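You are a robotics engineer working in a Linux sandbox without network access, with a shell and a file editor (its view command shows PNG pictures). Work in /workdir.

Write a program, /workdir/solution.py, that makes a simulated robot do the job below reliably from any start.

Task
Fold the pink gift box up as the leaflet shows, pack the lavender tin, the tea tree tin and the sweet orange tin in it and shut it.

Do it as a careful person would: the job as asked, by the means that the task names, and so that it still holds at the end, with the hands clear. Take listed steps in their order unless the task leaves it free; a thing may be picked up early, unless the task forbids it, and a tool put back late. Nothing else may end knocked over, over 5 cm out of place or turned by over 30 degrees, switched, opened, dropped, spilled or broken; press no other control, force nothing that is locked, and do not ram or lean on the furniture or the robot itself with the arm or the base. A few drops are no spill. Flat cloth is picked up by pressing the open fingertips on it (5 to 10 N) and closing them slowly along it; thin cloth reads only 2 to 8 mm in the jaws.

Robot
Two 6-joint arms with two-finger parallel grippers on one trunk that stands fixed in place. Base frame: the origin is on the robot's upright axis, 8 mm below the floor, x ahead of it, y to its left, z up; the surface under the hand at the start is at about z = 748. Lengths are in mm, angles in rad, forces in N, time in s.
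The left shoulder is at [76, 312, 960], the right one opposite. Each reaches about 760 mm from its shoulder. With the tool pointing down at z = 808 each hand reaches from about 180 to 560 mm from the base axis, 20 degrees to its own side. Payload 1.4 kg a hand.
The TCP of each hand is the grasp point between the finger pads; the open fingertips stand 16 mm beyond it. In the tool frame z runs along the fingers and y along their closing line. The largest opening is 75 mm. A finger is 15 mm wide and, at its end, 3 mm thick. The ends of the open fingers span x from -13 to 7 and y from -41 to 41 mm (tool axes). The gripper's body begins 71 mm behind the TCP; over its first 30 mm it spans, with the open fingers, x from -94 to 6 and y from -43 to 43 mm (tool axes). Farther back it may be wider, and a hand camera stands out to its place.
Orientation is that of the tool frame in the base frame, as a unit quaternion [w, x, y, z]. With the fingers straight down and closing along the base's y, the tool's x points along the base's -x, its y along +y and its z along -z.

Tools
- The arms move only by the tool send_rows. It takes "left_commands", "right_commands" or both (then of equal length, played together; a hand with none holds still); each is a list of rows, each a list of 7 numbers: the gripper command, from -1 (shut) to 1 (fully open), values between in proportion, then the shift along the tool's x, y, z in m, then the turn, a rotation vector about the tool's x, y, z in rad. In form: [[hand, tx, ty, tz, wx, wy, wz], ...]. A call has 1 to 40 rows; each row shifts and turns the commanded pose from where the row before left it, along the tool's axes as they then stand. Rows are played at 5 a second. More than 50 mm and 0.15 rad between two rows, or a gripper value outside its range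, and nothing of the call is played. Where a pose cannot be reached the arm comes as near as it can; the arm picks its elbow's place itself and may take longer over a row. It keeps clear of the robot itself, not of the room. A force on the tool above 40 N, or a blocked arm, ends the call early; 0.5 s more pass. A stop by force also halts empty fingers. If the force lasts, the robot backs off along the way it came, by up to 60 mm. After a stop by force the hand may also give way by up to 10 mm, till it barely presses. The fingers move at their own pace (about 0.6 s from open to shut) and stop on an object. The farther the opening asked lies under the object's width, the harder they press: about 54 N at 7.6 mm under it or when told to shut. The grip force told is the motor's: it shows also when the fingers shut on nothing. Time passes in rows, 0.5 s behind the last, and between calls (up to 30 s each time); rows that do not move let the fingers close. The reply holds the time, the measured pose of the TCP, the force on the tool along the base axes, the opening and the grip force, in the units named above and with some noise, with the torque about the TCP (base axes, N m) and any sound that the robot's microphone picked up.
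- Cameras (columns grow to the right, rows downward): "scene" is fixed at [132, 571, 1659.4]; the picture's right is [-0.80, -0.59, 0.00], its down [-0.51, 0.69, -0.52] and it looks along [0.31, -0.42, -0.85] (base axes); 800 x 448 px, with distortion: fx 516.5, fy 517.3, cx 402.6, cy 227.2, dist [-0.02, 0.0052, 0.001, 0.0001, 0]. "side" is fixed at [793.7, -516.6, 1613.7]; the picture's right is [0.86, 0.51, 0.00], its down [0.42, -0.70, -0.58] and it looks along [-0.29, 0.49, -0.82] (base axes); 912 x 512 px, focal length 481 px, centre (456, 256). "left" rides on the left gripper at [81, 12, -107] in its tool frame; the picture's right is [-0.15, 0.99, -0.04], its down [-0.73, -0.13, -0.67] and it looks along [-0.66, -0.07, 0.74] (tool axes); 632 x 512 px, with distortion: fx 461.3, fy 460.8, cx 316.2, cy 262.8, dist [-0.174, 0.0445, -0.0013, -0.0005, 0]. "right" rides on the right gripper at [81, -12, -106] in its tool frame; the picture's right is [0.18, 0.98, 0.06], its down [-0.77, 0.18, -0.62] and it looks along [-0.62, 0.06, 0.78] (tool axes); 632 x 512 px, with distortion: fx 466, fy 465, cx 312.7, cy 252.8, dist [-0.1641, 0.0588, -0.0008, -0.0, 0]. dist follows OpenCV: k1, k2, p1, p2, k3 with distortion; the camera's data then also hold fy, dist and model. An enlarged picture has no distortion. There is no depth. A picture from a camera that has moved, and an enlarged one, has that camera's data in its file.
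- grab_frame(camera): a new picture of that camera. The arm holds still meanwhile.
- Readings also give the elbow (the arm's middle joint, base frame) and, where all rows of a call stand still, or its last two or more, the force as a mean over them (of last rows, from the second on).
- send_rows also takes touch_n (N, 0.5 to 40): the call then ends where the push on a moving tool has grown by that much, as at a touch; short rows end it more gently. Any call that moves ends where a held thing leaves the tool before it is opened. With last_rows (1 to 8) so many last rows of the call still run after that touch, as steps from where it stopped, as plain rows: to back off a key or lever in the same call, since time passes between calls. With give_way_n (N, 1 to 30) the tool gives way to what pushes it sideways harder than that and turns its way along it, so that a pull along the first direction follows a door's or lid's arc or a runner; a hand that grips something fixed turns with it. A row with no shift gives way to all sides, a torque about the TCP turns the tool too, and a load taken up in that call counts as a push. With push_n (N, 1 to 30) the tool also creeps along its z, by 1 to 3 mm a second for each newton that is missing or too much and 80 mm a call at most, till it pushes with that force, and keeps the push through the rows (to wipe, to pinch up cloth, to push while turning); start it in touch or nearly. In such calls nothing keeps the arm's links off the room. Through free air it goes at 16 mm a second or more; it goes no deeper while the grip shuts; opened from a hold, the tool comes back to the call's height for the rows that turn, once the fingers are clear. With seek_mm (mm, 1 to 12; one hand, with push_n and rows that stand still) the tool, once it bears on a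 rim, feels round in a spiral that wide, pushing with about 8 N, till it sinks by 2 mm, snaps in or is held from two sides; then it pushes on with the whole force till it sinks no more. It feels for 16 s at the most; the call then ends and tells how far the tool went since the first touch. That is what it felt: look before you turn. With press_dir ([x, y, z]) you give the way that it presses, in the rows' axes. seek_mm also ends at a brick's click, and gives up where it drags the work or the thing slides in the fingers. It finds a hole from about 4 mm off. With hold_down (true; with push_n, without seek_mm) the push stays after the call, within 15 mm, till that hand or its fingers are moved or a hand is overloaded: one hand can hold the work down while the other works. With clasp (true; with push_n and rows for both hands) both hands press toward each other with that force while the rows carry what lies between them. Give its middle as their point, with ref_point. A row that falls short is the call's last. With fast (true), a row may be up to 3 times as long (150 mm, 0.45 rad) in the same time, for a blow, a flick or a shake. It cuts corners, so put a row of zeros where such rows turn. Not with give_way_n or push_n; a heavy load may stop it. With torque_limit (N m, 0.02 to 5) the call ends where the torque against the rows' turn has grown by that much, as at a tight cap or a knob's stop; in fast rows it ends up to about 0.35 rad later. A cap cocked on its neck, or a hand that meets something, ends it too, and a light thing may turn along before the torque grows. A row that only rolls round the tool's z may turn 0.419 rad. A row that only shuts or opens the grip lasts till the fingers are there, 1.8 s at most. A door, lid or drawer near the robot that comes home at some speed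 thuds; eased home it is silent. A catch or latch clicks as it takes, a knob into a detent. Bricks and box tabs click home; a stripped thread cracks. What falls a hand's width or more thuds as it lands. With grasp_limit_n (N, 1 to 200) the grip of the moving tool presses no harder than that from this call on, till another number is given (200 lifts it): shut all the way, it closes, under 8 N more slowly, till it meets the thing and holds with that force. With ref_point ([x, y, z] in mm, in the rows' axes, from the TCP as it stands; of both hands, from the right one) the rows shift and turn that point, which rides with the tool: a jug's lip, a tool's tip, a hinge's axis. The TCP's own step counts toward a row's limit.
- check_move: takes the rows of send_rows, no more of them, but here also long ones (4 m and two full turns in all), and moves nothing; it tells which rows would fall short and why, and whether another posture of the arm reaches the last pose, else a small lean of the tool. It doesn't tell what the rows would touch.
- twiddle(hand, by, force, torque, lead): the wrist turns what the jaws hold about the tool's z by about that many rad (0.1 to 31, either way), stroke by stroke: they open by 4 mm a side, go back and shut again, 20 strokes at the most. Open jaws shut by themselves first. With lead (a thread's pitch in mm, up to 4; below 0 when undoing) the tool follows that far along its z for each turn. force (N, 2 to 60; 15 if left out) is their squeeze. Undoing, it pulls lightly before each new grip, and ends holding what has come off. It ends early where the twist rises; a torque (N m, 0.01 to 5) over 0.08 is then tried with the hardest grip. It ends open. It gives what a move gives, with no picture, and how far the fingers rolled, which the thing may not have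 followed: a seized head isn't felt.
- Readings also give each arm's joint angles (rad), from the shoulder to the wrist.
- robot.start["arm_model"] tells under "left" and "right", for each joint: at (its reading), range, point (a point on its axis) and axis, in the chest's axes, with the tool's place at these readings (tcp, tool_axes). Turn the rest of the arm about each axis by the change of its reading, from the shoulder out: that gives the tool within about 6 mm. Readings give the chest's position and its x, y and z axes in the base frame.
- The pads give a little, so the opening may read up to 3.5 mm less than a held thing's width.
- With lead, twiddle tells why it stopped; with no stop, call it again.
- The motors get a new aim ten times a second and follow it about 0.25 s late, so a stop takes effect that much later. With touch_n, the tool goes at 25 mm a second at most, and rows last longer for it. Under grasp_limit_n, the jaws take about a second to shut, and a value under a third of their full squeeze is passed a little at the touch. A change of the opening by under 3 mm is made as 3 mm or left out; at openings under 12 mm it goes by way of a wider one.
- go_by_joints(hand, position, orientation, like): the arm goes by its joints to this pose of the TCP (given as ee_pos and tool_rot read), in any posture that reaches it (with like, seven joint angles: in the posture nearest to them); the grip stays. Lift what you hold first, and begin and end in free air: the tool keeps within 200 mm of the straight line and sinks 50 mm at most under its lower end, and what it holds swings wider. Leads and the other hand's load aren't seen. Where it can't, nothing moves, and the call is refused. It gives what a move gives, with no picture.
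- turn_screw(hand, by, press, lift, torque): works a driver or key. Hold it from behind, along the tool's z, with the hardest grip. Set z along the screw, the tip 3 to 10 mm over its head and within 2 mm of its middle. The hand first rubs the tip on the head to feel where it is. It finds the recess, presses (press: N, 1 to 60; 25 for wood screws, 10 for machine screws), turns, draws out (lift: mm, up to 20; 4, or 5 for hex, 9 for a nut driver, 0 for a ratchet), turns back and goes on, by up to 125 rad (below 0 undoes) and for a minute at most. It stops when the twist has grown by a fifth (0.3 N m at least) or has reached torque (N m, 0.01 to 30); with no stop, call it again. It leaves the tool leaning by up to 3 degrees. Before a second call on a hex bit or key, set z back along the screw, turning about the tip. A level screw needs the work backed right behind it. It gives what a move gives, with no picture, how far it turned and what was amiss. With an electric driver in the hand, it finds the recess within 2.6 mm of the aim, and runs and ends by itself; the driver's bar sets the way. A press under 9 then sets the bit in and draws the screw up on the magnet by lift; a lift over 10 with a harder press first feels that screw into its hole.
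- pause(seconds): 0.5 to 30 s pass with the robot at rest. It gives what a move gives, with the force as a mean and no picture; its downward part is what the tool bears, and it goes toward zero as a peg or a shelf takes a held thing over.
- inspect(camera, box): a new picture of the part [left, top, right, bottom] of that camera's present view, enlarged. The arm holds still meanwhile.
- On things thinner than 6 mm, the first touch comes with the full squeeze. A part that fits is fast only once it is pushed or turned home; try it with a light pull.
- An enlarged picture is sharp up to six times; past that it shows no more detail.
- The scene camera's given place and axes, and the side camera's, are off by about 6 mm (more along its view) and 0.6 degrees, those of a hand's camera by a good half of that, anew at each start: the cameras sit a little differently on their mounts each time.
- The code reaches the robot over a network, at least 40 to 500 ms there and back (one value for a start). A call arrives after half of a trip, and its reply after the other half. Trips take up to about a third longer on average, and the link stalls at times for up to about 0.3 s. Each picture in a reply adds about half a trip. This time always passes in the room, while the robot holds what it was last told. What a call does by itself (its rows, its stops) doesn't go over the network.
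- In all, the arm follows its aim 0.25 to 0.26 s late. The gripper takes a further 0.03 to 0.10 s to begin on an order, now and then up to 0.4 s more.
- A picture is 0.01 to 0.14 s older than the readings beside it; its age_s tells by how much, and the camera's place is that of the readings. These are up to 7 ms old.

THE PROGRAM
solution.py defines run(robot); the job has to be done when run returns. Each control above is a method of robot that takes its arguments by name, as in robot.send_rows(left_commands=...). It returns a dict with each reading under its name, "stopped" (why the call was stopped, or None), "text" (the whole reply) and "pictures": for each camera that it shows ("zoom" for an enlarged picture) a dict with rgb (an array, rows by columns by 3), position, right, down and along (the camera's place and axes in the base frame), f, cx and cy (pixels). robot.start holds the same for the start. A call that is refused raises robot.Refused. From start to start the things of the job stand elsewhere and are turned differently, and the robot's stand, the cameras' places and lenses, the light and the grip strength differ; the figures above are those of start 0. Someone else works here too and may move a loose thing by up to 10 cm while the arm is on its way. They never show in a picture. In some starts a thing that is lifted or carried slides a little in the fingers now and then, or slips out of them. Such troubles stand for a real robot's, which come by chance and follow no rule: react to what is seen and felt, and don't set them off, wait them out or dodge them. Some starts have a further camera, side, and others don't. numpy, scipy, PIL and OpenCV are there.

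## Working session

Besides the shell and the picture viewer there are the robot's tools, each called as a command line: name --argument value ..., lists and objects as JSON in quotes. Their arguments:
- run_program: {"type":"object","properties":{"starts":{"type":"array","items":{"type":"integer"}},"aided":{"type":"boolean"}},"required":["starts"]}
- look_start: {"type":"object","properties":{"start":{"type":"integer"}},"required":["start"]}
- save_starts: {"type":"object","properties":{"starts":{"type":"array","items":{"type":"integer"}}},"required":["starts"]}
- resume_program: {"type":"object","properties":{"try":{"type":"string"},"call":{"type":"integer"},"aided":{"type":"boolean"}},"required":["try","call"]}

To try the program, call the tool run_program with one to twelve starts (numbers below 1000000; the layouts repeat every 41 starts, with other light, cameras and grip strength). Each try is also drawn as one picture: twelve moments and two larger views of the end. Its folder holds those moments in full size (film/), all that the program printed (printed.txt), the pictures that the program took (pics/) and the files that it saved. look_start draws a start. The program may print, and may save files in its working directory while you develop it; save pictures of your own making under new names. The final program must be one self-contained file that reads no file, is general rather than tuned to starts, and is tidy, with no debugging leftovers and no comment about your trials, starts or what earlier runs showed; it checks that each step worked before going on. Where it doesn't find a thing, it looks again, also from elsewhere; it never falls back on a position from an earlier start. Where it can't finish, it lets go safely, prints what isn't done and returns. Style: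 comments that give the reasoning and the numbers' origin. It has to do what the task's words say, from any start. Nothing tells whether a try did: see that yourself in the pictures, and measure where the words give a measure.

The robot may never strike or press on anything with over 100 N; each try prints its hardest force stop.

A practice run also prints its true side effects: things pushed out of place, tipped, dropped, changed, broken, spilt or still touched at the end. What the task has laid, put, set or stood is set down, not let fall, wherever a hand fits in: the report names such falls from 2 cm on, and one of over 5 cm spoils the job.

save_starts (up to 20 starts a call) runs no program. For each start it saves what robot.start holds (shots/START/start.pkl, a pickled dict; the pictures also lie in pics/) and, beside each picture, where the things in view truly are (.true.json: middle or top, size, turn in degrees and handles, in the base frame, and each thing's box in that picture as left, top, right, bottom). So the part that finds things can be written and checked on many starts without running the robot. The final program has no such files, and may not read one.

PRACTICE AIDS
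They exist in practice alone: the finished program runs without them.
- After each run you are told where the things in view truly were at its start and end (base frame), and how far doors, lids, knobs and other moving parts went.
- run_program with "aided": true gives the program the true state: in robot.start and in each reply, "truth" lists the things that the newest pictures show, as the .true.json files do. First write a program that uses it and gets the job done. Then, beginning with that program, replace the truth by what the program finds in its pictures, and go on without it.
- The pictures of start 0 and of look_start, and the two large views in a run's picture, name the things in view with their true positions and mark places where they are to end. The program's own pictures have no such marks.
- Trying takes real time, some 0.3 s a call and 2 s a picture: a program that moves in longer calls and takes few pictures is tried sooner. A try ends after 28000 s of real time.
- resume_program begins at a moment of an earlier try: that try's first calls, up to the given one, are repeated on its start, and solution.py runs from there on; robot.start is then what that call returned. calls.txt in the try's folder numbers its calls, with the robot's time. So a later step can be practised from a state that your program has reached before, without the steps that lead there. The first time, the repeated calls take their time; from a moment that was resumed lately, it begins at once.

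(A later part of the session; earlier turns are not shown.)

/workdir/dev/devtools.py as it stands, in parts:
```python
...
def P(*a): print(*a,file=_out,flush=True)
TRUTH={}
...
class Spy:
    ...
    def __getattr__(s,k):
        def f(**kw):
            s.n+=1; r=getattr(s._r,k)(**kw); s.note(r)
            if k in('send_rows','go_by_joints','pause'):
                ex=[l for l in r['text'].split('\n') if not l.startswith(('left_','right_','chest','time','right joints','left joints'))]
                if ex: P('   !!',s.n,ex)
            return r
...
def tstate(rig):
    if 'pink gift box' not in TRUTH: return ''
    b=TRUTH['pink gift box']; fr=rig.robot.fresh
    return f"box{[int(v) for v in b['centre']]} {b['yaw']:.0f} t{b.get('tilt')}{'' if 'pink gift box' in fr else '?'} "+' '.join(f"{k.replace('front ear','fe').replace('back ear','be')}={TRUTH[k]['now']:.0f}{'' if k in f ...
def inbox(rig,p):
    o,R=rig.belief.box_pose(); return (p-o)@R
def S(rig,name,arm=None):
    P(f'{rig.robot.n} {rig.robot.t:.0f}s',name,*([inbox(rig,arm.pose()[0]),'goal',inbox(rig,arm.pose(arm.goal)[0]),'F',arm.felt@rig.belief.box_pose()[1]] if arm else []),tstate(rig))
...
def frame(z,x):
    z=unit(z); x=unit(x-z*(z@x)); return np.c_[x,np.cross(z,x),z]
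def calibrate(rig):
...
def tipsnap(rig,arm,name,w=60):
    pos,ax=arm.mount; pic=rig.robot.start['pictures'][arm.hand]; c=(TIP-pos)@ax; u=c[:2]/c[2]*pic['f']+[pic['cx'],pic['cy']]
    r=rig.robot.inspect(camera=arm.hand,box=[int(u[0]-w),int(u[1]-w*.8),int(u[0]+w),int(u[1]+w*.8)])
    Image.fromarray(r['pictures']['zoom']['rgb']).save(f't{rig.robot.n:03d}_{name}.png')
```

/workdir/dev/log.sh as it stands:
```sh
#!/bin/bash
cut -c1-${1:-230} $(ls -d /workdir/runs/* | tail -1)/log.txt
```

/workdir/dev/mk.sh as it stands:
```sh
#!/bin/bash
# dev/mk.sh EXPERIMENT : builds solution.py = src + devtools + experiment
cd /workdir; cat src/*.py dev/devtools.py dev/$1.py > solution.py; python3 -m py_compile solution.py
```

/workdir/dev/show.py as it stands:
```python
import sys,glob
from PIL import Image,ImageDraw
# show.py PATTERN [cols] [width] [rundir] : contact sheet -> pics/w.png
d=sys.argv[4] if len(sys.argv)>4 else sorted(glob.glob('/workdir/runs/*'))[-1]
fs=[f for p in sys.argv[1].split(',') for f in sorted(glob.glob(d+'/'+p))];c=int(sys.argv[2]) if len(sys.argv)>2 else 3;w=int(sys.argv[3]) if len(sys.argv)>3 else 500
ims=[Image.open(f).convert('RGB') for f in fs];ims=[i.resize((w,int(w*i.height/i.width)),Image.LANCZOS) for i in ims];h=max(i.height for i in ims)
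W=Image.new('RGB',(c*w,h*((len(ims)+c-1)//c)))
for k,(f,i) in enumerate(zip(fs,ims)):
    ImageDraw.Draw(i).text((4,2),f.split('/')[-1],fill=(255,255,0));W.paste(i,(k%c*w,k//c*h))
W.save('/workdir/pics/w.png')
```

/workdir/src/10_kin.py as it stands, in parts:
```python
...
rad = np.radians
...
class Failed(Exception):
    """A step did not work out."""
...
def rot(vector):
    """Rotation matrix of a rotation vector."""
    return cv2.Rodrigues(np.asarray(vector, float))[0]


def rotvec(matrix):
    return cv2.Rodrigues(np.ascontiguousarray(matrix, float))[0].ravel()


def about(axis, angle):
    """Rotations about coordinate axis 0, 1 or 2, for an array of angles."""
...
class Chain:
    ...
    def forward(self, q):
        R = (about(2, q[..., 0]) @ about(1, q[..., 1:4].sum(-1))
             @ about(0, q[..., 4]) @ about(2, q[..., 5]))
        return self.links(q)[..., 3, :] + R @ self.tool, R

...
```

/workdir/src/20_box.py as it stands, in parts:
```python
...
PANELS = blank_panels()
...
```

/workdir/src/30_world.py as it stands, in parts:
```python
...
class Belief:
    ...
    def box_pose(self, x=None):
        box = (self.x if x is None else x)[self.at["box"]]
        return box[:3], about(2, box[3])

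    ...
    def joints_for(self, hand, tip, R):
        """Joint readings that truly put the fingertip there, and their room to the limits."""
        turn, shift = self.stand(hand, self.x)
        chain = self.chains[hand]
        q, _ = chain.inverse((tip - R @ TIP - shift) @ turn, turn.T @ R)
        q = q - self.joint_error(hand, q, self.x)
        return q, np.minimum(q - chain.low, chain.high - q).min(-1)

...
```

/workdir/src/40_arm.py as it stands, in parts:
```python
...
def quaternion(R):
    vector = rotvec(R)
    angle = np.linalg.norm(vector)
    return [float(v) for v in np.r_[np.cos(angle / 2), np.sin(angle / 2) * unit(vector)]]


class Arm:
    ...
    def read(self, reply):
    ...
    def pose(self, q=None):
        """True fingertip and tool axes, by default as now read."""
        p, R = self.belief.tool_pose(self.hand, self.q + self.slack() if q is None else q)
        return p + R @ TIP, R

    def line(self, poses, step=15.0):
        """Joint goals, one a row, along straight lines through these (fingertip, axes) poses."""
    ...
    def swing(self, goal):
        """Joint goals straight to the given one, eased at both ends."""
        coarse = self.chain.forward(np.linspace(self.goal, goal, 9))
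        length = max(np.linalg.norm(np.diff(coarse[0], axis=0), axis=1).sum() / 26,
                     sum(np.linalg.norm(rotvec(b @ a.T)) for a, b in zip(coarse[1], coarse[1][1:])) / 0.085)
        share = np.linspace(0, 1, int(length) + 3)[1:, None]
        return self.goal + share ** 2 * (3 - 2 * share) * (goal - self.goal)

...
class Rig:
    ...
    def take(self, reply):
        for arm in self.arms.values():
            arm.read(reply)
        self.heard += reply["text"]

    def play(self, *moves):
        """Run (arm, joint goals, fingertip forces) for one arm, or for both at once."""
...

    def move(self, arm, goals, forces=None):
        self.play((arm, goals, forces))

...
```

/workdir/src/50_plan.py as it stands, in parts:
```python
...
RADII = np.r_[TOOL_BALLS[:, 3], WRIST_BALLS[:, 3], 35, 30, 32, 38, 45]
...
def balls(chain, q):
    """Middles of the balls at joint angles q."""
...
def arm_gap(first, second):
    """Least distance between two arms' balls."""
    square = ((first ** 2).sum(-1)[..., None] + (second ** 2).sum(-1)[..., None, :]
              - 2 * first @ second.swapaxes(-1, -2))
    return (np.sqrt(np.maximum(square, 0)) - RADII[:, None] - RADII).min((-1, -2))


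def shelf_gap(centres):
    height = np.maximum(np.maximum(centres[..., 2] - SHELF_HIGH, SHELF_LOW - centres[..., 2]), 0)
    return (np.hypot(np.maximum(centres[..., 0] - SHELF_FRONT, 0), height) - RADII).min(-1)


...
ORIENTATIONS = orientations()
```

```bash
cd /workdir
cat > dev/e4.py <<'E'
def pickhold(rig,arm,p,others):
    q,room=rig.belief.joints_for(arm.hand,p,ORIENTATIONS); ok=room>.25; q=q[ok]; O=ORIENTATIONS[ok]; bl=balls(arm.chain,q)
    g=arm_gap(bl[:,None],others[None]).min(1); t=(bl[:,3:,2]-RADII[3:]).min(1)-p[2]
    sc=np.minimum(g,90)+np.minimum(t,40)*2+np.minimum(shelf_gap(bl),40)*2-60*O[:,2,2]-200*np.maximum(O[:,2,0]-.3,0); i=sc.argmax(); P('hold',g[i],t[i]); return O[i]
def experiment(rig):
    calibrate(rig); b=rig.belief; L,R=rig.left,rig.right; o,B=b.box_pose()
    W=lambda p:b.box_pose()[0]+b.box_pose()[1]@np.array(p,float)
    def to(arm,p,Rm):
        q,room=b.joints_for(arm.hand,p,Rm)
        if room<0: raise Failed('room')
        rig.move(arm,arm.swing(q),0*Z)
    Rm=B@frame(-Z,Y)
    RL=pickhold(rig,L,W([-70,-30,0]),balls(R.chain,b.joints_for('right',np.array([W([130,0,50]),W([90,0,0]),W([60,0,30])]),Rm[None])[0]))
    to(L,W([-70,-30,60]),RL)
    for z in (12,1): rig.move(L,L.line([(W([-70,-30,z]),RL)]))
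    rig.move(L,[L.goal]*4,np.linspace(0,-22,4)[:,None]*Z); S(rig,'L press',L)
    def trial(name,edge,lean,push,down):
        pn=PANELS[name]; u=pn.outward; P('TRIAL',name,lean,push,down); piv=pn.pivot@u; r=edge-piv
        Rm=B@frame(-Z*np.cos(rad(lean))-u*np.sin(rad(lean)),Y); R.grip=60; off=(B.T@Rm)[:,1]; off=-30*off*np.sign(off@u)
        V=lambda p:W(p+off)
        try:
            to(R,V(u*(edge+10)+50*Z),Rm)
            rig.move(R,R.line([(V(u*(edge+10)+8*Z),Rm)]))
            rig.move(R,R.line([(V(u*(edge+10)),Rm)],3),-down*Z); P('down',inbox(rig,R.pose()[0])-off,R.felt@B)
            rig.move(R,R.line([(V(u*(edge-2)),Rm)],3),-down*Z-B@u*4)
            s=np.linspace(0,1,4)[:,None]
            rig.play((R,[R.goal]*4,-down*Z-B@u*(4+s*(push-4))),(L,[L.goal]*4,-22*Z+s*(B@u)*(push-4))); P('in',inbox(rig,R.pose()[0])-off,R.felt@B,TRUTH[name]['now']); tipsnap(rig,R,f'in{lean}',190)
            p0=u*(edge-2)-Z
            for a in (0,4,8,12,16,20,25,30,35,40,50,60):
                d=u*np.cos(rad(a))+Z*np.sin(rad(a))
                rig.move(R,R.line([(V(p0+r*(d-u)),Rm)],2),-B@d*push+min(a/8,2)*Z); P(a,inbox(rig,R.pose()[0])-off,R.felt@B,TRUTH[name]['now'])
                if TRUTH[name]['now']<a*.3-2: break
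            rig.play((R,[R.goal]*4,R.force*(1-s)),(L,[L.goal]*4,-22*Z+(1-s)*(B@u)*(push-4)))
            rig.move(R,R.line([(V(u*(edge+14)+60*Z),Rm)]),0*Z); S(rig,'off')
            return TRUTH[name]['now']>10
        except Failed as e: P(e)
    for lean,push in((6,6),(20,6),(35,6),(50,6),(62,6),(20,10),(35,10)):
        if trial('side+',145,lean,push,4): break
E
dev/mk.sh e4
```

```text
(no output)
```

run_program --starts '[0]' --aided true

```text
start 0: the program ran to its end; ended at 114 s after 117 calls; force stops 2, the hardest at 44 N; side effects: none; picture: runs/025_start0/film.png
truly, at the start (base frame, mm): pink gift box middle [417.0, -132.0, 750.0], turned -137.0 degrees; lavender tin middle [503.0, 106.0, 762.0], turned -173.0 degrees; pink gift box inside top [418.0, -133.0, 751.0], turned -137.0 degrees; tea tree tin middle [528.0, 195.0, 762.0], turned -112.0 degrees; sweet orange tin middle [489.0, 283.0, 762.0], turned -107.0 degrees; pink gift box right front ear middle [269.0, -150.0, 750.0], turned to -0.0 degrees (shut 90.0, open 0.0); pink gift box front wall middle [358.0, -69.0, 750.0], turned to -0.0 degrees (shut 90.0, open 0.0); pink gift box wall top middle [340.0, -49.0, 750.0], turned to -0.0 degrees (shut 90.0, open 0.0); pink gift box right side middle [328.0, -214.0, 750.0], turned to 0.0 degrees (shut 90.0, open 0.0); pink gift box inner wall middle [321.0, -30.0, 750.0], turned to -0.0 degrees (shut 90.0, open 0.0); pink gift box right back ear middle [387.0, -276.0, 750.0], turned to 0.0 degrees (shut 90.0, open 0.0); pink gift box back wall middle [475.0, -195.0, 750.0], turned to -0.0 degrees (shut 90.0, open 0.0); pink gift box left front ear middle [445.0, 14.0, 750.0], turned to -0.0 degrees (shut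 90.0, open 0.0); pink gift box left side middle [505.0, -50.0, 750.0], turned to 0.0 degrees (shut 90.0, open 0.0); pink gift box left back ear middle [563.0, -112.0, 750.0], turned to 0.0 degrees (shut 90.0, open 0.0); pink gift box right lid wing middle [452.0, -330.0, 750.0], turned to 0.0 degrees (shut 90.0, open 0.0)
truly, at the end (base frame, mm): pink gift box middle [438.0, -123.0, 750.0], turned -138.0 degrees; lavender tin middle [503.0, 106.0, 762.0], turned -173.0 degrees; pink gift box inside top [439.0, -124.0, 751.0], turned -138.0 degrees; tea tree tin middle [528.0, 195.0, 762.0], turned -112.0 degrees; sweet orange tin middle [489.0, 283.0, 762.0], turned -107.0 degrees; pink gift box front wall middle [381.0, -59.0, 750.0], turned to 0.0 degrees (shut 90.0, open 0.0); pink gift box right side middle [348.0, -203.0, 750.0], turned to 0.0 degrees (shut 90.0, open 0.0); pink gift box wall top middle [363.0, -38.0, 750.0], turned to -0.0 degrees (shut 90.0, open 0.0); pink gift box left front ear middle [470.0, 23.0, 750.0], turned to 0.0 degrees (shut 90.0, open 0.0); pink gift box inner wall middle [345.0, -18.0, 750.0], turned to -0.0 degrees (shut 90.0, open 0.0); pink gift box right front ear middle [290.0, -138.0, 750.0], turned to 0.0 degrees (shut 90.0, open 0.0); pink gift box left side middle [528.0, -42.0, 750.0], turned to 0.0 degrees (shut 90.0, open 0.0); pink gift box right back ear middle [405.0, -266.0, 750.0], turned to 0.0 degrees (shut 90.0, open 0.0); pink gift box back wall middle [495.0, -187.0, 750.0], turned to -0.0 degrees (shut 90.0, open 0.0); pink gift box left back ear middle [585.0, -106.0, 750.0], turned to 0.0 degrees (shut 90.0, open 0.0); pink gift box right lid wing middle [469.0, -322.0, 750.0], turned to 0.0 degrees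 (shut 90.0, open 0.0)
truly, parts that move: pink gift box right front ear turns from 90 (shut) to 0 (open) degrees: -0 at the start, -0 to -0 on the way, 0 at the end; pink gift box front wall turns from 90 (shut) to 0 (open) degrees: -0 at the start, -0 to -0 on the way, 0 at the end; pink gift box wall top turns from 90 (shut) to 0 (open) degrees: -0 at the start, -0 to -0 on the way, -0 at the end; pink gift box right side turns from 90 (shut) to 0 (open) degrees: 0 at the start, -0.1 to 10.9 on the way, 0 at the end; pink gift box inner wall turns from 90 (shut) to 0 (open) degrees: -0 at the start, -0 to -0 on the way, -0 at the end; pink gift box right back ear turns from 90 (shut) to 0 (open) degrees: 0 at the start, 0 to 0 on the way, 0 at the end; pink gift box back wall turns from 90 (shut) to 0 (open) degrees: -0 at the start, -0 to -0 on the way, -0 at the end; pink gift box left front ear turns from 90 (shut) to 0 (open) degrees: -0 at the start, -0 to -0 on the way, 0 at the end
```

```bash
cd /workdir && dev/log.sh | tail -n +9
```

```text
hold 81.94722684934052 50.40621838365598
32 51s L press [-70.7 -38.   -3.2] goal [-70. -30.   1.] F [ 0.3 -1.3 24.4] box[417, -133, 750] -137 t0 
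TRIAL side+ 6 6 4
down [166.4  -6.4  -2.5] [ 0.7 -0.8  8.1]
in [147.9  -3.5  -1.4] [ 5.2 -1.3  7.5] -0.0
0 [141.5  -1.8   0.5] [6.4 1.2 1.8] 0.4
4 [141.2  -1.6   1.6] [ 5.7 -0.2 -2.4] 0.4
8 [141.   -1.7   5.5] [ 5.8  1.4 -2.3] 5.1
12 [140.8  -1.4   8.2] [ 4.7  0.5 -3.7] 8.1
16 [140.5  -1.4  10.6] [ 4.9  0.8 -5.7] 10.9
20 [94.6  6.  32. ] [ 0.3  0.2 -1.4] 0.1
59 73s off box[418, -133, 750] -137 t0 
TRIAL side+ 20 6 4
down [167.2  -7.3  -2.7] [ 3.9 -3.1 18.5]
in [164.2  -5.   -3.4] [13.5 -7.1 22.6] 0.1
0 [163.8  -3.3  -3. ] [14.7 -7.5 22.3] 0.1
4 [97.1  7.8 29.6] [ 0.  -0.1 -0.3] 0.1
8 [94.   8.5 35.1] [-0.1  0.5 -1.4] 0.1
80 87s off box[418, -133, 750] -137 t0 
TRIAL side+ 35 6 4
down [155.8  -0.2  -1.6] [ 8.1 -6.1 23.2]
   !! 88 ['stops so far: 1, the hardest at 42 N', 'stopped in row 5 (right hand): the force on the tool passed its limit at 42 N (the readings are from after the stop); the commanded pose is now the measured one']
stopped in row 5 (right hand): the force on the tool passed its limit at 42 N (the readings are from after the stop); the commanded pose is now the measured one
TRIAL side+ 50 6 4
room
TRIAL side+ 62 6 4
room
TRIAL side+ 20 10 4
   !! 90 ['stops so far: 1, the hardest at 42 N']
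   !! 92 ['stops so far: 1, the hardest at 42 N']
   !! 94 ['stops so far: 1, the hardest at 42 N']
down [165.7  -3.1  -2.7] [ 5.1 -4.8 20.6]
   !! 96 ['stops so far: 1, the hardest at 42 N']
   !! 98 ['stops so far: 1, the hardest at 42 N']
in [160.5  -1.4  -2.9] [14.7 -5.7 26.7] 0.1
   !! 101 ['stops so far: 1, the hardest at 42 N']
0 [159.8  -0.7  -2. ] [15.9 -6.2 23.8] 0.1
   !! 103 ['stops so far: 1, the hardest at 42 N']
4 [65.1 10.4 49.9] [-1.2  1.  -3.3] -0.1
   !! 105 ['stops so far: 1, the hardest at 42 N']
8 [65.9  9.8 52.2] [-0.2  0.2 -2.3] -0.1
   !! 107 ['stops so far: 1, the hardest at 42 N']
   !! 109 ['stops so far: 1, the hardest at 42 N']
109 108s off box[438, -123, 750] -138 t0 
TRIAL side+ 35 10 4
   !! 111 ['stops so far: 1, the hardest at 42 N']
   !! 113 ['stops so far: 1, the hardest at 42 N']
   !! 115 ['stops so far: 1, the hardest at 42 N']
down [156.7  -0.9  -3.4] [16.8 -7.9 32.6]
   !! 117 ['stops so far: 2, the hardest at 44 N', 'stopped in row 3 (right hand): the force on the tool passed its limit at 44 N (the readings are from after the stop); the commanded pose is now the measured one']
stopped in row 3 (right hand): the force on the tool passed its limit at 44 N (the readings are from after the stop); the commanded pose is now the measured one
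```

```bash
cd /workdir && python3 - <<'E'
s=open('/workdir/src/40_arm.py').read()
s=s.replace('''    def move(self, arm''','''    def anchor(self, arm):
        """Rows are relative, so tell the robot outright which pose they are to count from."""
        p, R = arm.chain.forward(arm.q)
        arm.command, arm.goal, arm.force = arm.q.copy(), arm.q.copy(), np.zeros(3)
        self.take(self.robot.go_by_joints(hand=arm.hand, position=[float(v) for v in p],
                                          orientation=quaternion(R)))

    def move(self, arm''')
open('/workdir/src/40_arm.py','w').write(s)
s=open('/workdir/dev/devtools.py').read()
s=s.replace("    home={}\n","    home={}; rig.anchor(rig.left); rig.anchor(rig.right)\n").replace("'left joints'))","'left joints','stops so far'))")
open('/workdir/dev/devtools.py','w').write(s)
E
cat > dev/e5.py <<'E'
def experiment(rig):
    calibrate(rig); b=rig.belief; L,R=rig.left,rig.right; o,B=b.box_pose()
    W=lambda p:b.box_pose()[0]+b.box_pose()[1]@np.array(p,float)
    def to(arm,p,Rm):
        q,room=b.joints_for(arm.hand,p,Rm); rig.move(arm,arm.swing(q),0*Z)
    RL=B@frame([-.2,.6,-.8],X)
    to(L,W([0,-30,60]),RL)
    for z in (12,1): rig.move(L,L.line([(W([0,-30,z]),RL)]))
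    rig.move(L,[L.goal]*2,-18*Z); S(rig,'L press',L)
    u=Y; edge=262.7; Rm=B@frame(-Z-.17*Y,X); push=6; down=3
    to(R,W(u*(edge+14)+50*Z),Rm)
    rig.move(R,R.line([(W(u*(edge+14)+8*Z),Rm)]))
    rig.move(R,R.line([(W(u*(edge+14)),Rm)],3),-down*Z); S(rig,'down',R)
    rig.move(R,R.line([(W(u*edge),Rm)],3),-down*Z-B@u*push); rig.move(R,[R.goal]*2); S(rig,'in',R)
    for a in (0,3,6,9,12,16,20,25,30,35,40,50,60,70,80,90):
        d=u*np.cos(rad(a))+Z*np.sin(rad(a)); p=u*61.6+48*(u*np.cos(rad(a/2))+Z*np.sin(rad(a/2)))+153*d
        rig.move(R,R.line([(W(p),B@rot(X*rad(min(a,50)))@B.T@Rm)],5),-B@d*push); S(rig,f'a{a}',R)
        if a>5 and TRUTH['lid']['now']<1: break
    rig.move(R,[R.goal]*2,0*Z); rig.move(R,R.line([(W(p+30*d),R.pose(R.goal)[1])]));S(rig,'off',R)
    for t in(3,30): rig.robot.pause(seconds=t); S(rig,'wait')
E
dev/mk.sh e5
```

```text
(no output)
```

run_program --starts '[8]' --aided true

```text
start 8: the program ran to its end; ended at 74 s after 66 calls; force stops 0; side effects: gift box is still touched; gift box flap is still touched; picture: runs/026_start8/film.png
truly, at the start (base frame, mm): pink gift box middle [405.0, -35.0, 744.0], turned 163.0 degrees; lavender tin middle [367.0, 343.0, 756.0], turned 120.0 degrees; pink gift box inside top [405.0, -37.0, 745.0], turned 163.0 degrees; tea tree tin middle [438.0, 311.0, 756.0], turned 38.0 degrees; sweet orange tin middle [294.0, 413.0, 756.0], turned -165.0 degrees; pink gift box right side middle [290.0, 0.0, 744.0], turned to 0.0 degrees (shut 90.0, open 0.0); pink gift box right front ear middle [316.0, 84.0, 744.0], turned to -0.0 degrees (shut 90.0, open 0.0); pink gift box right back ear middle [265.0, -81.0, 744.0], turned to 0.0 degrees (shut 90.0, open 0.0);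 tin tray middle [385.0, 348.0, 748.0], turned -132.0 degrees; pink gift box front wall middle [431.0, 47.0, 744.0], turned to -0.0 degrees (shut 90.0, open 0.0); pink gift box wall top middle [439.0, 73.0, 744.0], turned to -0.0 degrees (shut 90.0, open 0.0); pink gift box back wall middle [380.0, -117.0, 744.0], turned to -0.0 degrees (shut 90.0, open 0.0); pink gift box inner wall middle [447.0, 98.0, 744.0], turned to -0.0 degrees (shut 90.0, open 0.0); pink gift box right lid wing middle [251.0, -164.0, 744.0], turned to 0.0 degrees (shut 90.0, open 0.0); pink gift box lid middle [356.0, -194.0, 744.0], turned to -0.0 degrees (shut 90.0, open 0.0); pink gift box left side middle [520.0, -71.0, 744.0], turned to 0.0 degrees (shut 90.0, open 0.0)
truly, at the end (base frame, mm): pink gift box middle [405.0, -36.0, 744.0], turned 163.0 degrees; pink gift box inside top [405.0, -38.0, 745.0], turned 163.0 degrees; tea tree tin middle [438.0, 311.0, 756.0], turned 38.0 degrees; sweet orange tin middle [294.0, 413.0, 756.0], turned -165.0 degrees; pink gift box lid flap middle [343.0, -235.0, 838.0], turned to 4.7 degrees (shut 90.0, open 0.0); pink gift box front wall middle [431.0, 46.0, 744.0], turned to 0.0 degrees (shut 90.0, open 0.0); pink gift box wall top middle [439.0, 72.0, 744.0], turned to -0.0 degrees (shut 90.0, open 0.0); pink gift box inner wall middle [447.0, 98.0, 744.0], turned to -0.0 degrees (shut 90.0, open 0.0); pink gift box lid middle [360.0, -181.0, 787.0], turned to 32.7 degrees (shut 90.0, open 0.0); pink gift box right side middle [290.0, 0.0, 744.0], turned to 0.0 degrees (shut 90.0, open 0.0); pink gift box right front ear middle [316.0, 83.0, 744.0], turned to 0.0 degrees (shut 90.0, open 0.0); pink gift box back wall middle [380.0, -118.0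, 747.0], turned to 8.1 degrees (shut 90.0, open 0.0); pink gift box left side middle [521.0, -72.0, 744.0], turned to 0.0 degrees (shut 90.0, open 0.0); pink gift box left front ear middle [546.0, 12.0, 744.0], turned to 0.0 degrees (shut 90.0, open 0.0); pink gift box right lid wing middle [255.0, -151.0, 789.0], turned to 0.0 degrees (shut 90.0, open 0.0); pink gift box left lid wing middle [464.0, -216.0, 789.0], turned to 0.0 degrees (shut 90.0, open 0.0)
truly, parts that move: pink gift box right side turns from 90 (shut) to 0 (open) degrees: 0 at the start, 0 to 0 on the way, 0 at the end; pink gift box right front ear turns from 90 (shut) to 0 (open) degrees: -0 at the start, -0 to -0 on the way, 0 at the end; pink gift box right back ear turns from 90 (shut) to 0 (open) degrees: 0 at the start, 0 to 0 on the way, 0 at the end; pink gift box front wall turns from 90 (shut) to 0 (open) degrees: -0 at the start, -0 to -0 on the way, 0 at the end; pink gift box wall top turns from 90 (shut) to 0 (open) degrees: -0 at the start, -0 to -0 on the way, -0 at the end; pink gift box back wall turns from 90 (shut) to 0 (open) degrees: -0 at the start, -0 to 11.9 on the way, 8.1 at the end; pink gift box inner wall turns from 90 (shut) to 0 (open) degrees: -0 at the start, -0 to -0 on the way, -0 at the end; pink gift box right lid wing turns from 90 (shut) to 0 (open) degrees: 0 at the start, 0 to 0 on the way, 0 at the end
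```

```bash
cd /workdir && dev/log.sh
```

```text
right False (269, 385) 0.08 miss [3.3 1.6 1.3] [-3.5 11.1 -9.7 -5.9  2.3  4.8]
right True (162, 314) 0.07 miss [ 1.8 -0.9 -0.9] [ -4.2  11.5 -13.6  14.6  -2.4   2.4]
right True (172, 277) 0.07 miss [-1.   2.7 -2. ] [  3.6  16.  -16.9  15.8  -3.   14.8]
[ 0.3 -0.2  0.4 -1.3  1.  -0.5] [-2.1  1.3  3.4 -0.4 -0.4  0. ] [ 0.  -2.  -2.2]
left True (279, 401) 0.08 miss [ 0.  -1.5  1.7] [ 5.6  1.8 -8.1  4.8 20.1  1.8]
left True (252, 396) 0.08 miss [-2.  -2.6 -3.1] [-4.9  9.  -0.5 -1.8  1.6  0.8]
left True (215, 348) 0.07 miss [ 1.1  3.1 -4.2] [ 2.3  7.4  5.5 -3.8 -5.  -1.8]
[ 0.2 -0.1  0.5 -3.4  1.   3.1] [-11.3  -0.2   2.9   0.3  -0.4   0.1] [-3.3  0.9  1.4]
34 51s L press [  1.  -33.6   0.1] goal [ -0.1 -30.    1. ] F [ 2.9 -1.9 22.1] box[405, -36, 744] 163 t0 
40 56s down [  3.2 276.2   1.3] goal [ -0.  276.7  -0. ] F [0.3 0.9 6.2] box[405, -36, 744] 163 t0 
44 59s in [  0.4 263.1   1.8] goal [ -0.  262.7  -0. ] F [2.  8.6 7.9] box[405, -36, 744] 163 t0 
46 60s a0 [  0.3 262.9   1.9] goal [ -0.  262.6  -0. ] F [-0.2  8.7  3.7] box[405, -36, 744] 163 t0 
48 61s a3 [  0.3 262.8   9. ] goal [ -0.  262.4   9.3] F [ 0.5  6.2 -1.3] box[405, -36, 744] 163 t0 back=1 lid=1
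50 62s a6 [  0.2 262.2  18.3] goal [ -0.  261.7  18.5] F [ 1.4  6.6 -0.8] box[405, -36, 744] 163 t0 back=2 lid=3 flap=1
52 64s a9 [  0.4 261.   28. ] goal [ -0.  260.6  27.7] F [ 2.6  9.1 -0.7] box[405, -36, 744] 163 t0 back=4 lid=5 flap=1
54 65s a12 [  0.4 259.3  36.6] goal [ -0.  259.   36.8] F [-0.3  6.5 -1.5] box[405, -36, 744] 163 t0 back=5 lid=6 flap=2
56 66s a16 [  0.4 256.5  48.5] goal [ -0.  256.2  48.8] F [-0.5  6.3 -1.8] box[405, -36, 744] 163 t0 back=6 lid=9 flap=3
58 67s a20 [  0.7 252.5  61.5] goal [ -0.  252.6  60.7] F [0.7 6.6 1.3] box[405, -36, 744] 163 t0 back=8 lid=11 flap=3
60 69s a25 [  0.9 248.6  71.8] goal [ -0.  247.1  75. ] F [3.8 8.1 1.4] box[405, -36, 744] 163 t0 back=10 lid=13 flap=4
62 71s a30 [  1.  241.8  85.9] goal [ -0.  240.5  88.9] F [2.7 8.6 1.3] box[405, -36, 744] 163 t0 back=12 lid=16 flap=5
64 72s a35 [  1.  233.   99.7] goal [ -0.  232.7 102.2] F [1.8 7.3 2.2] box[405, -36, 744] 163 t0 back=12 lid=22 flap=5
66 74s a40 [  1.2 222.7 110.3] goal [ -0.  223.9 114.7] F [4.3 8.5 2.2] box[405, -36, 744] 163 t0 back=8 lid=33 flap=5
Traceback (most recent call last):
  File "solution.py", line 763, in run
    try: experiment(rig)
         ~~~~~~~~~~^^^^^
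  File "solution.py", line 785, in experiment
    rig.move(R,R.line([(W(p),B@rot(X*rad(min(a,50)))@B.T@Rm)],5),-B@d*push); S(rig,f'a{a}',R)
               ~~~~~~^^^^^^^^^^^^^^^^^^^^^^^^^^^^^^^^^^^^^^^^^^^
  File "solution.py", line 558, in line
    raise Failed(f"the {self.hand} hand cannot reach along its way")
<run_path>.Failed: the right hand cannot reach along its way
```

```bash
cd /workdir
cat > dev/e5.py <<'E'
def experiment(rig):
    calibrate(rig); b=rig.belief; L,R=rig.left,rig.right; o,B=b.box_pose()
    W=lambda p:b.box_pose()[0]+b.box_pose()[1]@np.array(p,float)
    def to(arm,p,Rm):
        q,room=b.joints_for(arm.hand,p,Rm); rig.move(arm,arm.swing(q),0*Z)
    RL=B@frame([-.2,.6,-.8],X)
    to(L,W([0,-30,60]),RL)
    for z in (12,1): rig.move(L,L.line([(W([0,-30,z]),RL)]))
    rig.move(L,[L.goal]*2,-20*Z); S(rig,'L press',L)
    u=Y; edge=262.7
    for lean,pitch,down in ((25,0,6),(45,0,6),(60,0,6),(30,30,6),(50,30,6)):
        P('TRIAL',lean,pitch,down)
        Rm=B@frame(-Z*np.cos(rad(lean))-u*np.sin(rad(lean)),X)@about(1,-rad(pitch)); R.grip=30; off=(B.T@Rm)[:,1]; off=-15*off*np.sign(off@u)
        V=lambda p:W(p+off)
        try:
            to(R,V(u*(edge+14)+50*Z),Rm)
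            rig.move(R,R.line([(V(u*(edge+14)+8*Z),Rm)]))
            rig.move(R,R.line([(V(u*(edge+14)),Rm)],3),-down*Z); P('down',inbox(rig,R.pose()[0])-off,R.felt@B)
            rig.move(R,R.line([(V(u*edge),Rm)],3),-down*Z-B@u*4)
            for push in (6,9,12):
                rig.play((R,[R.goal]*2,-down*Z-B@u*push),(L,[L.goal]*2,-20*Z+B@u*(push-6))); p=inbox(rig,R.pose()[0])-off; P(push,p,R.felt@B,tstate(rig))
                if push==6: tipsnap(rig,R,f'{lean}_{pitch}',110)
                if p[1]<edge-10: break
            tipsnap(rig,R,f'{lean}_{pitch}b',110)
            rig.play((R,R.line([(V(u*(edge+14)+5*Z),Rm),(V(u*(edge+14)+50*Z),Rm)]),0*Z),(L,[L.goal]*2,-20*Z))
        except Failed as e: P(e)
E
dev/mk.sh e5
```

```text
(no output)
```

run_program --starts '[8]' --aided true

```text
start 8: the program ran to its end; ended at 92 s after 92 calls; force stops 0; side effects: gift box is still touched; picture: runs/027_start8/film.png
truly, at the start (base frame, mm): pink gift box middle [405.0, -35.0, 744.0], turned 163.0 degrees; lavender tin middle [367.0, 343.0, 756.0], turned 120.0 degrees; pink gift box inside top [405.0, -37.0, 745.0], turned 163.0 degrees; tea tree tin middle [438.0, 311.0, 756.0], turned 38.0 degrees; sweet orange tin middle [294.0, 413.0, 756.0], turned -165.0 degrees; pink gift box right side middle [290.0, 0.0, 744.0], turned to 0.0 degrees (shut 90.0, open 0.0); pink gift box right front ear middle [316.0, 84.0, 744.0], turned to -0.0 degrees (shut 90.0, open 0.0); pink gift box right back ear middle [265.0, -81.0, 744.0], turned to 0.0 degrees (shut 90.0, open 0.0); tin tray middle [385.0, 348.0, 748.0], turned -132.0 degrees; pink gift box front wall middle [431.0, 47.0, 744.0], turned to -0.0 degrees (shut 90.0,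 open 0.0); pink gift box wall top middle [439.0, 73.0, 744.0], turned to -0.0 degrees (shut 90.0, open 0.0); pink gift box back wall middle [380.0, -117.0, 744.0], turned to -0.0 degrees (shut 90.0, open 0.0); pink gift box inner wall middle [447.0, 98.0, 744.0], turned to -0.0 degrees (shut 90.0, open 0.0); pink gift box right lid wing middle [251.0, -164.0, 744.0], turned to 0.0 degrees (shut 90.0, open 0.0); pink gift box lid middle [356.0, -194.0, 744.0], turned to -0.0 degrees (shut 90.0, open 0.0); pink gift box left side middle [520.0, -71.0, 744.0], turned to 0.0 degrees (shut 90.0, open 0.0)
truly, at the end (base frame, mm): pink gift box middle [406.0, -36.0, 744.0], turned 163.0 degrees; pink gift box inside top [405.0, -37.0, 745.0], turned 163.0 degrees; tea tree tin middle [438.0, 311.0, 756.0], turned 38.0 degrees; sweet orange tin middle [294.0, 413.0, 756.0], turned -165.0 degrees; pink gift box front wall middle [431.0, 46.0, 744.0], turned to 0.0 degrees (shut 90.0, open 0.0); pink gift box wall top middle [439.0, 72.0, 744.0], turned to 0.0 degrees (shut 90.0, open 0.0); pink gift box lid flap middle [334.0, -267.0, 744.0], turned to -0.0 degrees (shut 90.0, open 0.0); pink gift box inner wall middle [447.0, 98.0, 744.0], turned to 0.0 degrees (shut 90.0, open 0.0); pink gift box lid middle [356.0, -195.0, 744.0], turned to 0.0 degrees (shut 90.0, open 0.0); pink gift box right side middle [290.0, 0.0, 744.0], turned to 0.1 degrees (shut 90.0, open 0.0); pink gift box right front ear middle [316.0, 83.0, 744.0], turned to 0.0 degrees (shut 90.0, open 0.0); pink gift box back wall middle [380.0, -118.0, 744.0], turned to 0.0 degrees (shut 90.0, open 0.0); pink gift box left side middle [521.0, -72.0, 744.0], turned to 0.0 degrees (shut 90.0, open 0.0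); pink gift box left front ear middle [547.0, 12.0, 744.0], turned to 0.0 degrees (shut 90.0, open 0.0); pink gift box right lid wing middle [251.0, -165.0, 744.0], turned to 0.0 degrees (shut 90.0, open 0.0); pink gift box left lid wing middle [460.0, -230.0, 744.0], turned to 0.0 degrees (shut 90.0, open 0.0)
truly, parts that move: pink gift box right side turns from 90 (shut) to 0 (open) degrees: 0 at the start, 0 to 0.1 on the way, 0.1 at the end; pink gift box right front ear turns from 90 (shut) to 0 (open) degrees: -0 at the start, -0 to -0 on the way, 0 at the end; pink gift box right back ear turns from 90 (shut) to 0 (open) degrees: 0 at the start, 0 to 0 on the way, 0 at the end; pink gift box front wall turns from 90 (shut) to 0 (open) degrees: -0 at the start, -0 to -0 on the way, 0 at the end; pink gift box wall top turns from 90 (shut) to 0 (open) degrees: -0 at the start, -0 to -0 on the way, 0 at the end; pink gift box back wall turns from 90 (shut) to 0 (open) degrees: -0 at the start, -0 to 0.1 on the way, 0 at the end; pink gift box inner wall turns from 90 (shut) to 0 (open) degrees: -0 at the start, -0 to -0 on the way, 0 at the end; pink gift box right lid wing turns from 90 (shut) to 0 (open) degrees: 0 at the start, 0 to 0 on the way, 0 at the end
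```

```bash
cd /workdir && dev/log.sh | tail -n +9;  python3 dev/show.py 't*.png' 4 380
```

```text
34 52s L press [  1.2 -34.   -0. ] goal [ -0.1 -30.    1. ] F [ 3.1 -1.9 23.5] box[405, -36, 744] 163 t0 
TRIAL 25 0 6
down [  3.1 278.    1.8] [ 0.2  0.6 12.9]
6 [  2.6 274.6   1.8] [ 0.9 11.  15. ] box[405, -36, 744] 163 t0 
9 [  1.4 260.3   2.8] [0.7 8.6 9.1] box[405, -36, 744] 163 t0 
12 [  1.6 259.7   2.9] [-0.1 10.7 10.2] box[405, -36, 744] 163 t0 
TRIAL 45 0 6
down [  0.9 275.7   2.7] [ 1.1  1.4 11. ]
6 [ -2.5 268.1   3.6] [0.8 9.  9. ] box[405, -36, 744] 163 t0 
9 [ -2.9 261.3   4.1] [-0.5  8.5  7. ] box[405, -36, 744] 163 t0 
12 [ -2.8 260.9   4.4] [-0.2  9.6  7.8] box[405, -36, 744] 163 t0 
TRIAL 60 0 6
down [ -1.3 276.1   3.1] [ 2.3 -0.6  9.7]
6 [ -3.8 266.9   4.4] [-1.1  9.7  9.4] box[405, -36, 744] 163 t0 
9 [ -2.9 261.9   5. ] [0.3 7.7 6.9] box[405, -36, 744] 163 t0 
12 [ -2.1 261.3   5.3] [-1.8 14.3  6.9] box[406, -36, 744] 163 t0 
TRIAL 30 30 6
right hand would fall short: row 1, 2, 3 (row 1: the arm would meet the robot's body; short by 14.0 mm and 0.017 rad; no clear posture reaches the last pose from here; it does with the tool turned by [-0.192, 0.14, -0.105] rad abo
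TRIAL 50 30 6
right hand would fall short: row 1, 4, 5 (row 1: the arm would meet the robot's body; short by 4.0 mm and 0.035 rad; no clear posture reaches the last pose from here; it does with the tool turned by [-0.192, 0.175, -0.07] rad abou
```

```bash
cd /workdir
cat > dev/e5.py <<'E'
def experiment(rig):
    calibrate(rig); b=rig.belief; L,R=rig.left,rig.right; o,B=b.box_pose()
    W=lambda p:b.box_pose()[0]+b.box_pose()[1]@np.array(p,float)
    def to(arm,p,Rm):
        q,room=b.joints_for(arm.hand,p,Rm)
        if room<0: raise Failed('room')
        rig.move(arm,arm.swing(q),0*Z)
    RL=B@frame([-.2,.7,-.7],X)
    to(L,W([0,-45,60]),RL)
    for z in (12,1): rig.move(L,L.line([(W([0,-45,z]),RL)]))
    rig.move(L,[L.goal]*2,-20*Z); S(rig,'L press',L)
    u=Y
    for name,x,edge,r,lean,pitch,push,follow in (('back ear-',-124,114,56,10,25,4,0),('back ear-',-124,114,56,10,8,4,0),('back ear-',-124,114,56,10,20,4,.7),('lid',-40,262.7,180,10,25,4,0)):
        if TRUTH.get(name,{'now':0})['now']>10: continue
        P('TRIAL',name,lean,pitch,push,follow); down=3
        R0=frame(-Z*np.cos(rad(lean))-u*np.sin(rad(lean)),X)@about(1,-rad(pitch)); Rm=B@R0
        V=lambda p:W(p+x*X+2*Z*np.sin(rad(pitch)))
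        try:
            to(R,V(u*(edge+9)+50*Z),Rm)
            rig.move(R,R.line([(V(u*(edge+9)+8*Z),Rm)]))
            rig.move(R,R.line([(V(u*(edge+9)),Rm)],3),-down*Z); S(rig,'down',R)
            rig.move(R,R.line([(V(u*edge),Rm)],3),-1*Z-B@u*push); S(rig,'in',R); tipsnap(rig,R,'in',100)
            for a in (0,4,8,12,16,20,25,30,35,40,50,60):
                d=u*np.cos(rad(a))+Z*np.sin(rad(a))
                rig.move(R,R.line([(V(u*edge+r*(d-u)),B@rot(X*rad(a*follow))@R0)],3),-B@d*push+min(a/15,1)*Z); S(rig,f'a{a}',R)
                if TRUTH[name]['now']<a*.2-1.5: break
        except Failed as e: P(e)
        rig.move(R,[R.goal]*2,0*Z); p,Rm=R.pose(R.goal)
        rig.move(R,R.line([(p+B@u*20+30*Z,B@R0)]),0*Z); S(rig,'off')
    for t in(3,30,30): rig.robot.pause(seconds=t); S(rig,'wait')
E
dev/mk.sh e5
```

```text
(no output)
```

run_program --starts '[8]' --aided true

```text
start 8: the program ran to its end; ended at 156 s after 93 calls; force stops 0; side effects: gift box is still touched; picture: runs/028_start8/film.png
truly, at the start (base frame, mm): pink gift box middle [405.0, -35.0, 744.0], turned 163.0 degrees; lavender tin middle [367.0, 343.0, 756.0], turned 120.0 degrees; pink gift box inside top [405.0, -37.0, 745.0], turned 163.0 degrees; tea tree tin middle [438.0, 311.0, 756.0], turned 38.0 degrees; sweet orange tin middle [294.0, 413.0, 756.0], turned -165.0 degrees; pink gift box right side middle [290.0, 0.0, 744.0], turned to 0.0 degrees (shut 90.0, open 0.0); pink gift box right front ear middle [316.0, 84.0, 744.0], turned to -0.0 degrees (shut 90.0, open 0.0); pink gift box right back ear middle [265.0, -81.0, 744.0], turned to 0.0 degrees (shut 90.0, open 0.0); tin tray middle [385.0, 348.0, 748.0], turned -132.0 degrees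; pink gift box front wall middle [431.0, 47.0, 744.0], turned to -0.0 degrees (shut 90.0, open 0.0); pink gift box wall top middle [439.0, 73.0, 744.0], turned to -0.0 degrees (shut 90.0, open 0.0); pink gift box back wall middle [380.0, -117.0, 744.0], turned to -0.0 degrees (shut 90.0, open 0.0); pink gift box inner wall middle [447.0, 98.0, 744.0], turned to -0.0 degrees (shut 90.0, open 0.0); pink gift box right lid wing middle [251.0, -164.0, 744.0], turned to 0.0 degrees (shut 90.0, open 0.0); pink gift box lid middle [356.0, -194.0, 744.0], turned to -0.0 degrees (shut 90.0, open 0.0); pink gift box left side middle [520.0, -71.0, 744.0], turned to 0.0 degrees (shut 90.0, open 0.0)
truly, at the end (base frame, mm): pink gift box middle [406.0, -36.0, 744.0], turned 163.0 degrees; lavender tin middle [367.0, 343.0, 756.0], turned 120.0 degrees; pink gift box inside top [405.0, -37.0, 745.0], turned 163.0 degrees; tea tree tin middle [438.0, 311.0, 756.0], turned 38.0 degrees; sweet orange tin middle [294.0, 413.0, 756.0], turned -165.0 degrees; pink gift box front wall middle [431.0, 46.0, 744.0], turned to 0.0 degrees (shut 90.0, open 0.0); pink gift box wall top middle [439.0, 72.0, 744.0], turned to -0.0 degrees (shut 90.0, open 0.0); pink gift box inner wall middle [447.0, 98.0, 744.0], turned to -0.0 degrees (shut 90.0, open 0.0); pink gift box lid flap middle [335.0, -267.0, 744.0], turned to -0.0 degrees (shut 90.0, open 0.0); pink gift box right front ear middle [316.0, 83.0, 744.0], turned to 0.0 degrees (shut 90.0, open 0.0); pink gift box left front ear middle [547.0, 12.0, 744.0], turned to 0.0 degrees (shut 90.0, open 0.0); pink gift box right side middle [290.0, 0.0, 744.0], turned to 0.0 degrees (shut 90.0, open 0.0); pink gift box left side middle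 [521.0, -71.0, 744.0], turned to 0.0 degrees (shut 90.0, open 0.0); pink gift box lid middle [357.0, -195.0, 744.0], turned to 0.0 degrees (shut 90.0, open 0.0); pink gift box back wall middle [381.0, -118.0, 744.0], turned to -0.0 degrees (shut 90.0, open 0.0); pink gift box left lid wing middle [461.0, -230.0, 744.0], turned to 0.0 degrees (shut 90.0, open 0.0)
truly, parts that move: pink gift box right side turns from 90 (shut) to 0 (open) degrees: 0 at the start, 0 to 0 on the way, 0 at the end; pink gift box right front ear turns from 90 (shut) to 0 (open) degrees: -0 at the start, -0 to -0 on the way, 0 at the end; pink gift box right back ear turns from 90 (shut) to 0 (open) degrees: 0 at the start, 0 to 0 on the way, 0 at the end; pink gift box front wall turns from 90 (shut) to 0 (open) degrees: -0 at the start, -0 to -0 on the way, 0 at the end; pink gift box wall top turns from 90 (shut) to 0 (open) degrees: -0 at the start, -0 to -0 on the way, -0 at the end; pink gift box back wall turns from 90 (shut) to 0 (open) degrees: -0 at the start, -0 to 0.8 on the way, -0 at the end; pink gift box inner wall turns from 90 (shut) to 0 (open) degrees: -0 at the start, -0 to -0 on the way, -0 at the end; pink gift box right lid wing turns from 90 (shut) to 0 (open) degrees: 0 at the start, 0 to 0 on the way, 0 at the end
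```

```bash
cd /workdir && dev/log.sh | tail -n +9
```

```text
34 52s L press [  2.2 -47.3  -0.1] goal [ -0. -45.   1.] F [ 4.  -1.6 23.5] box[405, -35, 744] 163 t0 
TRIAL back ear- 10 25 4 0
40 58s down [-121.2  125.8    2.8] goal [-124.   123.     0.9] F [1.7 0.1 9.7] box[405, -36, 744] 163 t0 
42 59s in [-121.7  113.9    3.4] goal [-124.   114.     0.9] F [3.5 4.7 4.3] box[405, -36, 744] 163 t0 
45 60s a0 [-121.9  113.8    3.7] goal [-124.   114.     0.9] F [2.6 5.1 2.4] box[405, -36, 744] 163 t0 
47 62s a4 [-122.2  113.4    4.5] goal [-124.   113.9    4.8] F [-0.4  3.6 -0.6] box[405, -36, 744] 163 t0 
49 63s a8 [-122.3  113.1    5.2] goal [-124.   113.4    8.6] F [ 0.7  3.2 -2.1] box[405, -36, 744] 163 t0 
51 64s a12 [-122.3  112.7    9.2] goal [-124.   112.8   12.5] F [-0.2  4.1 -2.7] box[405, -36, 744] 163 t0 be-=4
53 65s a16 [-122.2  112.2   13.8] goal [-124.   111.8   16.3] F [ 0.   4.6 -1.9] box[405, -36, 744] 163 t0 be-=10
55 66s a20 [-122.2  111.6   16.8] goal [-124.   110.6   20. ] F [-1.   3.9 -2.6] box[405, -36, 744] 163 t0 be-=12
57 67s a25 [-122.2  111.    19.6] goal [-124.   108.7   24.5] F [-0.5  4.3 -1.7] box[405, -36, 744] 163 t0 be-=16
59 68s a30 [-122.2  109.5   24.2] goal [-124.   106.5   28.9] F [-1.8  3.1 -1.3] box[405, -36, 744] 163 t0 be-=21
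61 70s a35 [-122.2  108.3   27.2] goal [-124.   103.9   33. ] F [-0.2  4.2 -0.8] box[405, -36, 744] 163 t0 be-=24
63 71s a40 [-122.1  106.1   31.6] goal [-124.   100.9   36.9] F [-2.   2.7 -1.1] box[405, -36, 744] 163 t0 be-=29
65 72s a50 [-122.   102.6   37.2] goal [-124.    94.    43.8] F [-0.5  3.6 -0.4] box[405, -36, 744] 163 t0 be-=36
67 74s a60 [-121.9   81.7   46. ] goal [-124.    86.    49.4] F [ 0.8  1.  -0.1] box[405, -36, 744] 163 t0 be-=13
71 76s off box[405, -36, 744] 163 t0 be-=13
TRIAL lid 10 25 4 0
77 82s down [-30.6 270.8   2.7] goal [-40.  271.7   0.9] F [ 4.9  1.  15.9] box[405, -36, 744] 163 t0 be-=13?
79 83s in [-30.8 268.7   2.6] goal [-40.  262.7   0.9] F [ 8.1  7.7 16.2] box[405, -36, 744] 163 t0 be-=13?
82 84s a0 [-30.8 268.6   2.7] goal [-40.  262.7   0.9] F [ 6.4  9.2 16.3] box[405, -36, 744] 163 t0 be-=13?
84 86s a4 [-32.6 262.5   9.8] goal [-40.  262.3  13.4] F [ 1.3  4.5 -2.5] box[406, -36, 744] 163 t0 back=1 lid=1 be-=13?
86 88s a8 [-40.7 246.8  30. ] goal [-40.  261.   25.9] F [-1.2 -0.7 -2. ] box[406, -36, 744] 163 t0 be-=13?
90 91s off box[406, -36, 744] 163 t0 be-=13?
91 94s wait box[406, -36, 744] 163 t0 be-=13?
92 125s wait box[406, -36, 744] 163 t0 be-=13?
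93 156s wait box[406, -36, 744] 163 t0 be-=13?
```

```bash
cd /workdir
cat > dev/e6.py <<'E'
def experiment(rig):
    calibrate(rig); b=rig.belief; L,R=rig.left,rig.right; o,B=b.box_pose()
    W=lambda p:b.box_pose()[0]+b.box_pose()[1]@np.array(p,float)
    def to(arm,p,Rm):
        q,room=b.joints_for(arm.hand,p,Rm)
        if room<0: raise Failed('room')
        rig.move(arm,arm.swing(q),0*Z)
    RR=B@frame([-.3,-.6,-.75],X)
    to(R,W([0,40,60]),RR)
    for z in (12,3): rig.move(R,R.line([(W([0,40,z]),RR)]))
    rig.move(R,[R.goal]*2,-22*Z); S(rig,'R press',R)
    u=-Y; edge=163; r=85; name='front'
    for x,lean,push,follow in ((0,10,8,.9),(0,10,10,.6),(0,20,8,.9),(0,10,6.5,.9)):
        P('TRIAL',lean,push,follow); down=3
        R0=frame(-Z*np.cos(rad(lean))-u*np.sin(rad(lean)),X); Rm=B@R0
        V=lambda p:W(p+x*X)
        try:
            to(L,V(u*(edge+9)+50*Z),Rm)
            rig.move(L,L.line([(V(u*(edge+9)+8*Z),Rm)]))
            rig.move(L,L.line([(V(u*(edge+9)),Rm)],3),-down*Z); S(rig,'down',L)
            rig.move(L,L.line([(V(u*edge),Rm)],3),-2*Z-B@u*5); S(rig,'in',L)
            p0=inbox(rig,L.pose()[0])
            rig.move(L,L.line([(W(p0),Rm)],1),-2*Z-B@u*push); S(rig,'in',L); P(np.degrees(rotvec(B.T@L.pose()[1]@R0.T)))
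            for a in (0,4,8,12,16,20,25,30,35,40,45,50,55,60,70):
                d=u*np.cos(rad(a))+Z*np.sin(rad(a)); n=Z*np.cos(rad(a))-u*np.sin(rad(a))
                rig.move(L,L.line([(W(p0+r*(d-u)),B@rot(-X*rad(min(a*follow,30)))@R0)],3),B@(-d*push+min(a/20,2)*n)); S(rig,f'a{a}',L)
                if TRUTH[name]['now']<a*.1-.5: break
                if a in(0,12,25,35): tipsnap(rig,L,f'a{a}',50)
        except Failed as e: P(e)
        rig.move(L,[L.goal]*2,0*Z); p,Rm=L.pose(L.goal)
        rig.move(L,L.line([(p+B@u*30+30*Z,B@R0)]),0*Z); S(rig,'off')
        if TRUTH['front']['now']+TRUTH['top']['now']+TRUTH['inner']['now']>6: return
    Rm=B@frame(-Z,X); rig.move(L,L.line([(W([0,-150,10]),Rm),(W([0,-150,1]),Rm)])); rig.move(L,[L.goal]*2,-8*Z)
    for f in (2,4,6,8,10): rig.move(L,[L.goal]*2,-8*Z+B@Y*f); S(rig,f'drag{f}',L)
E
dev/mk.sh e6
```

```text
(no output)
```

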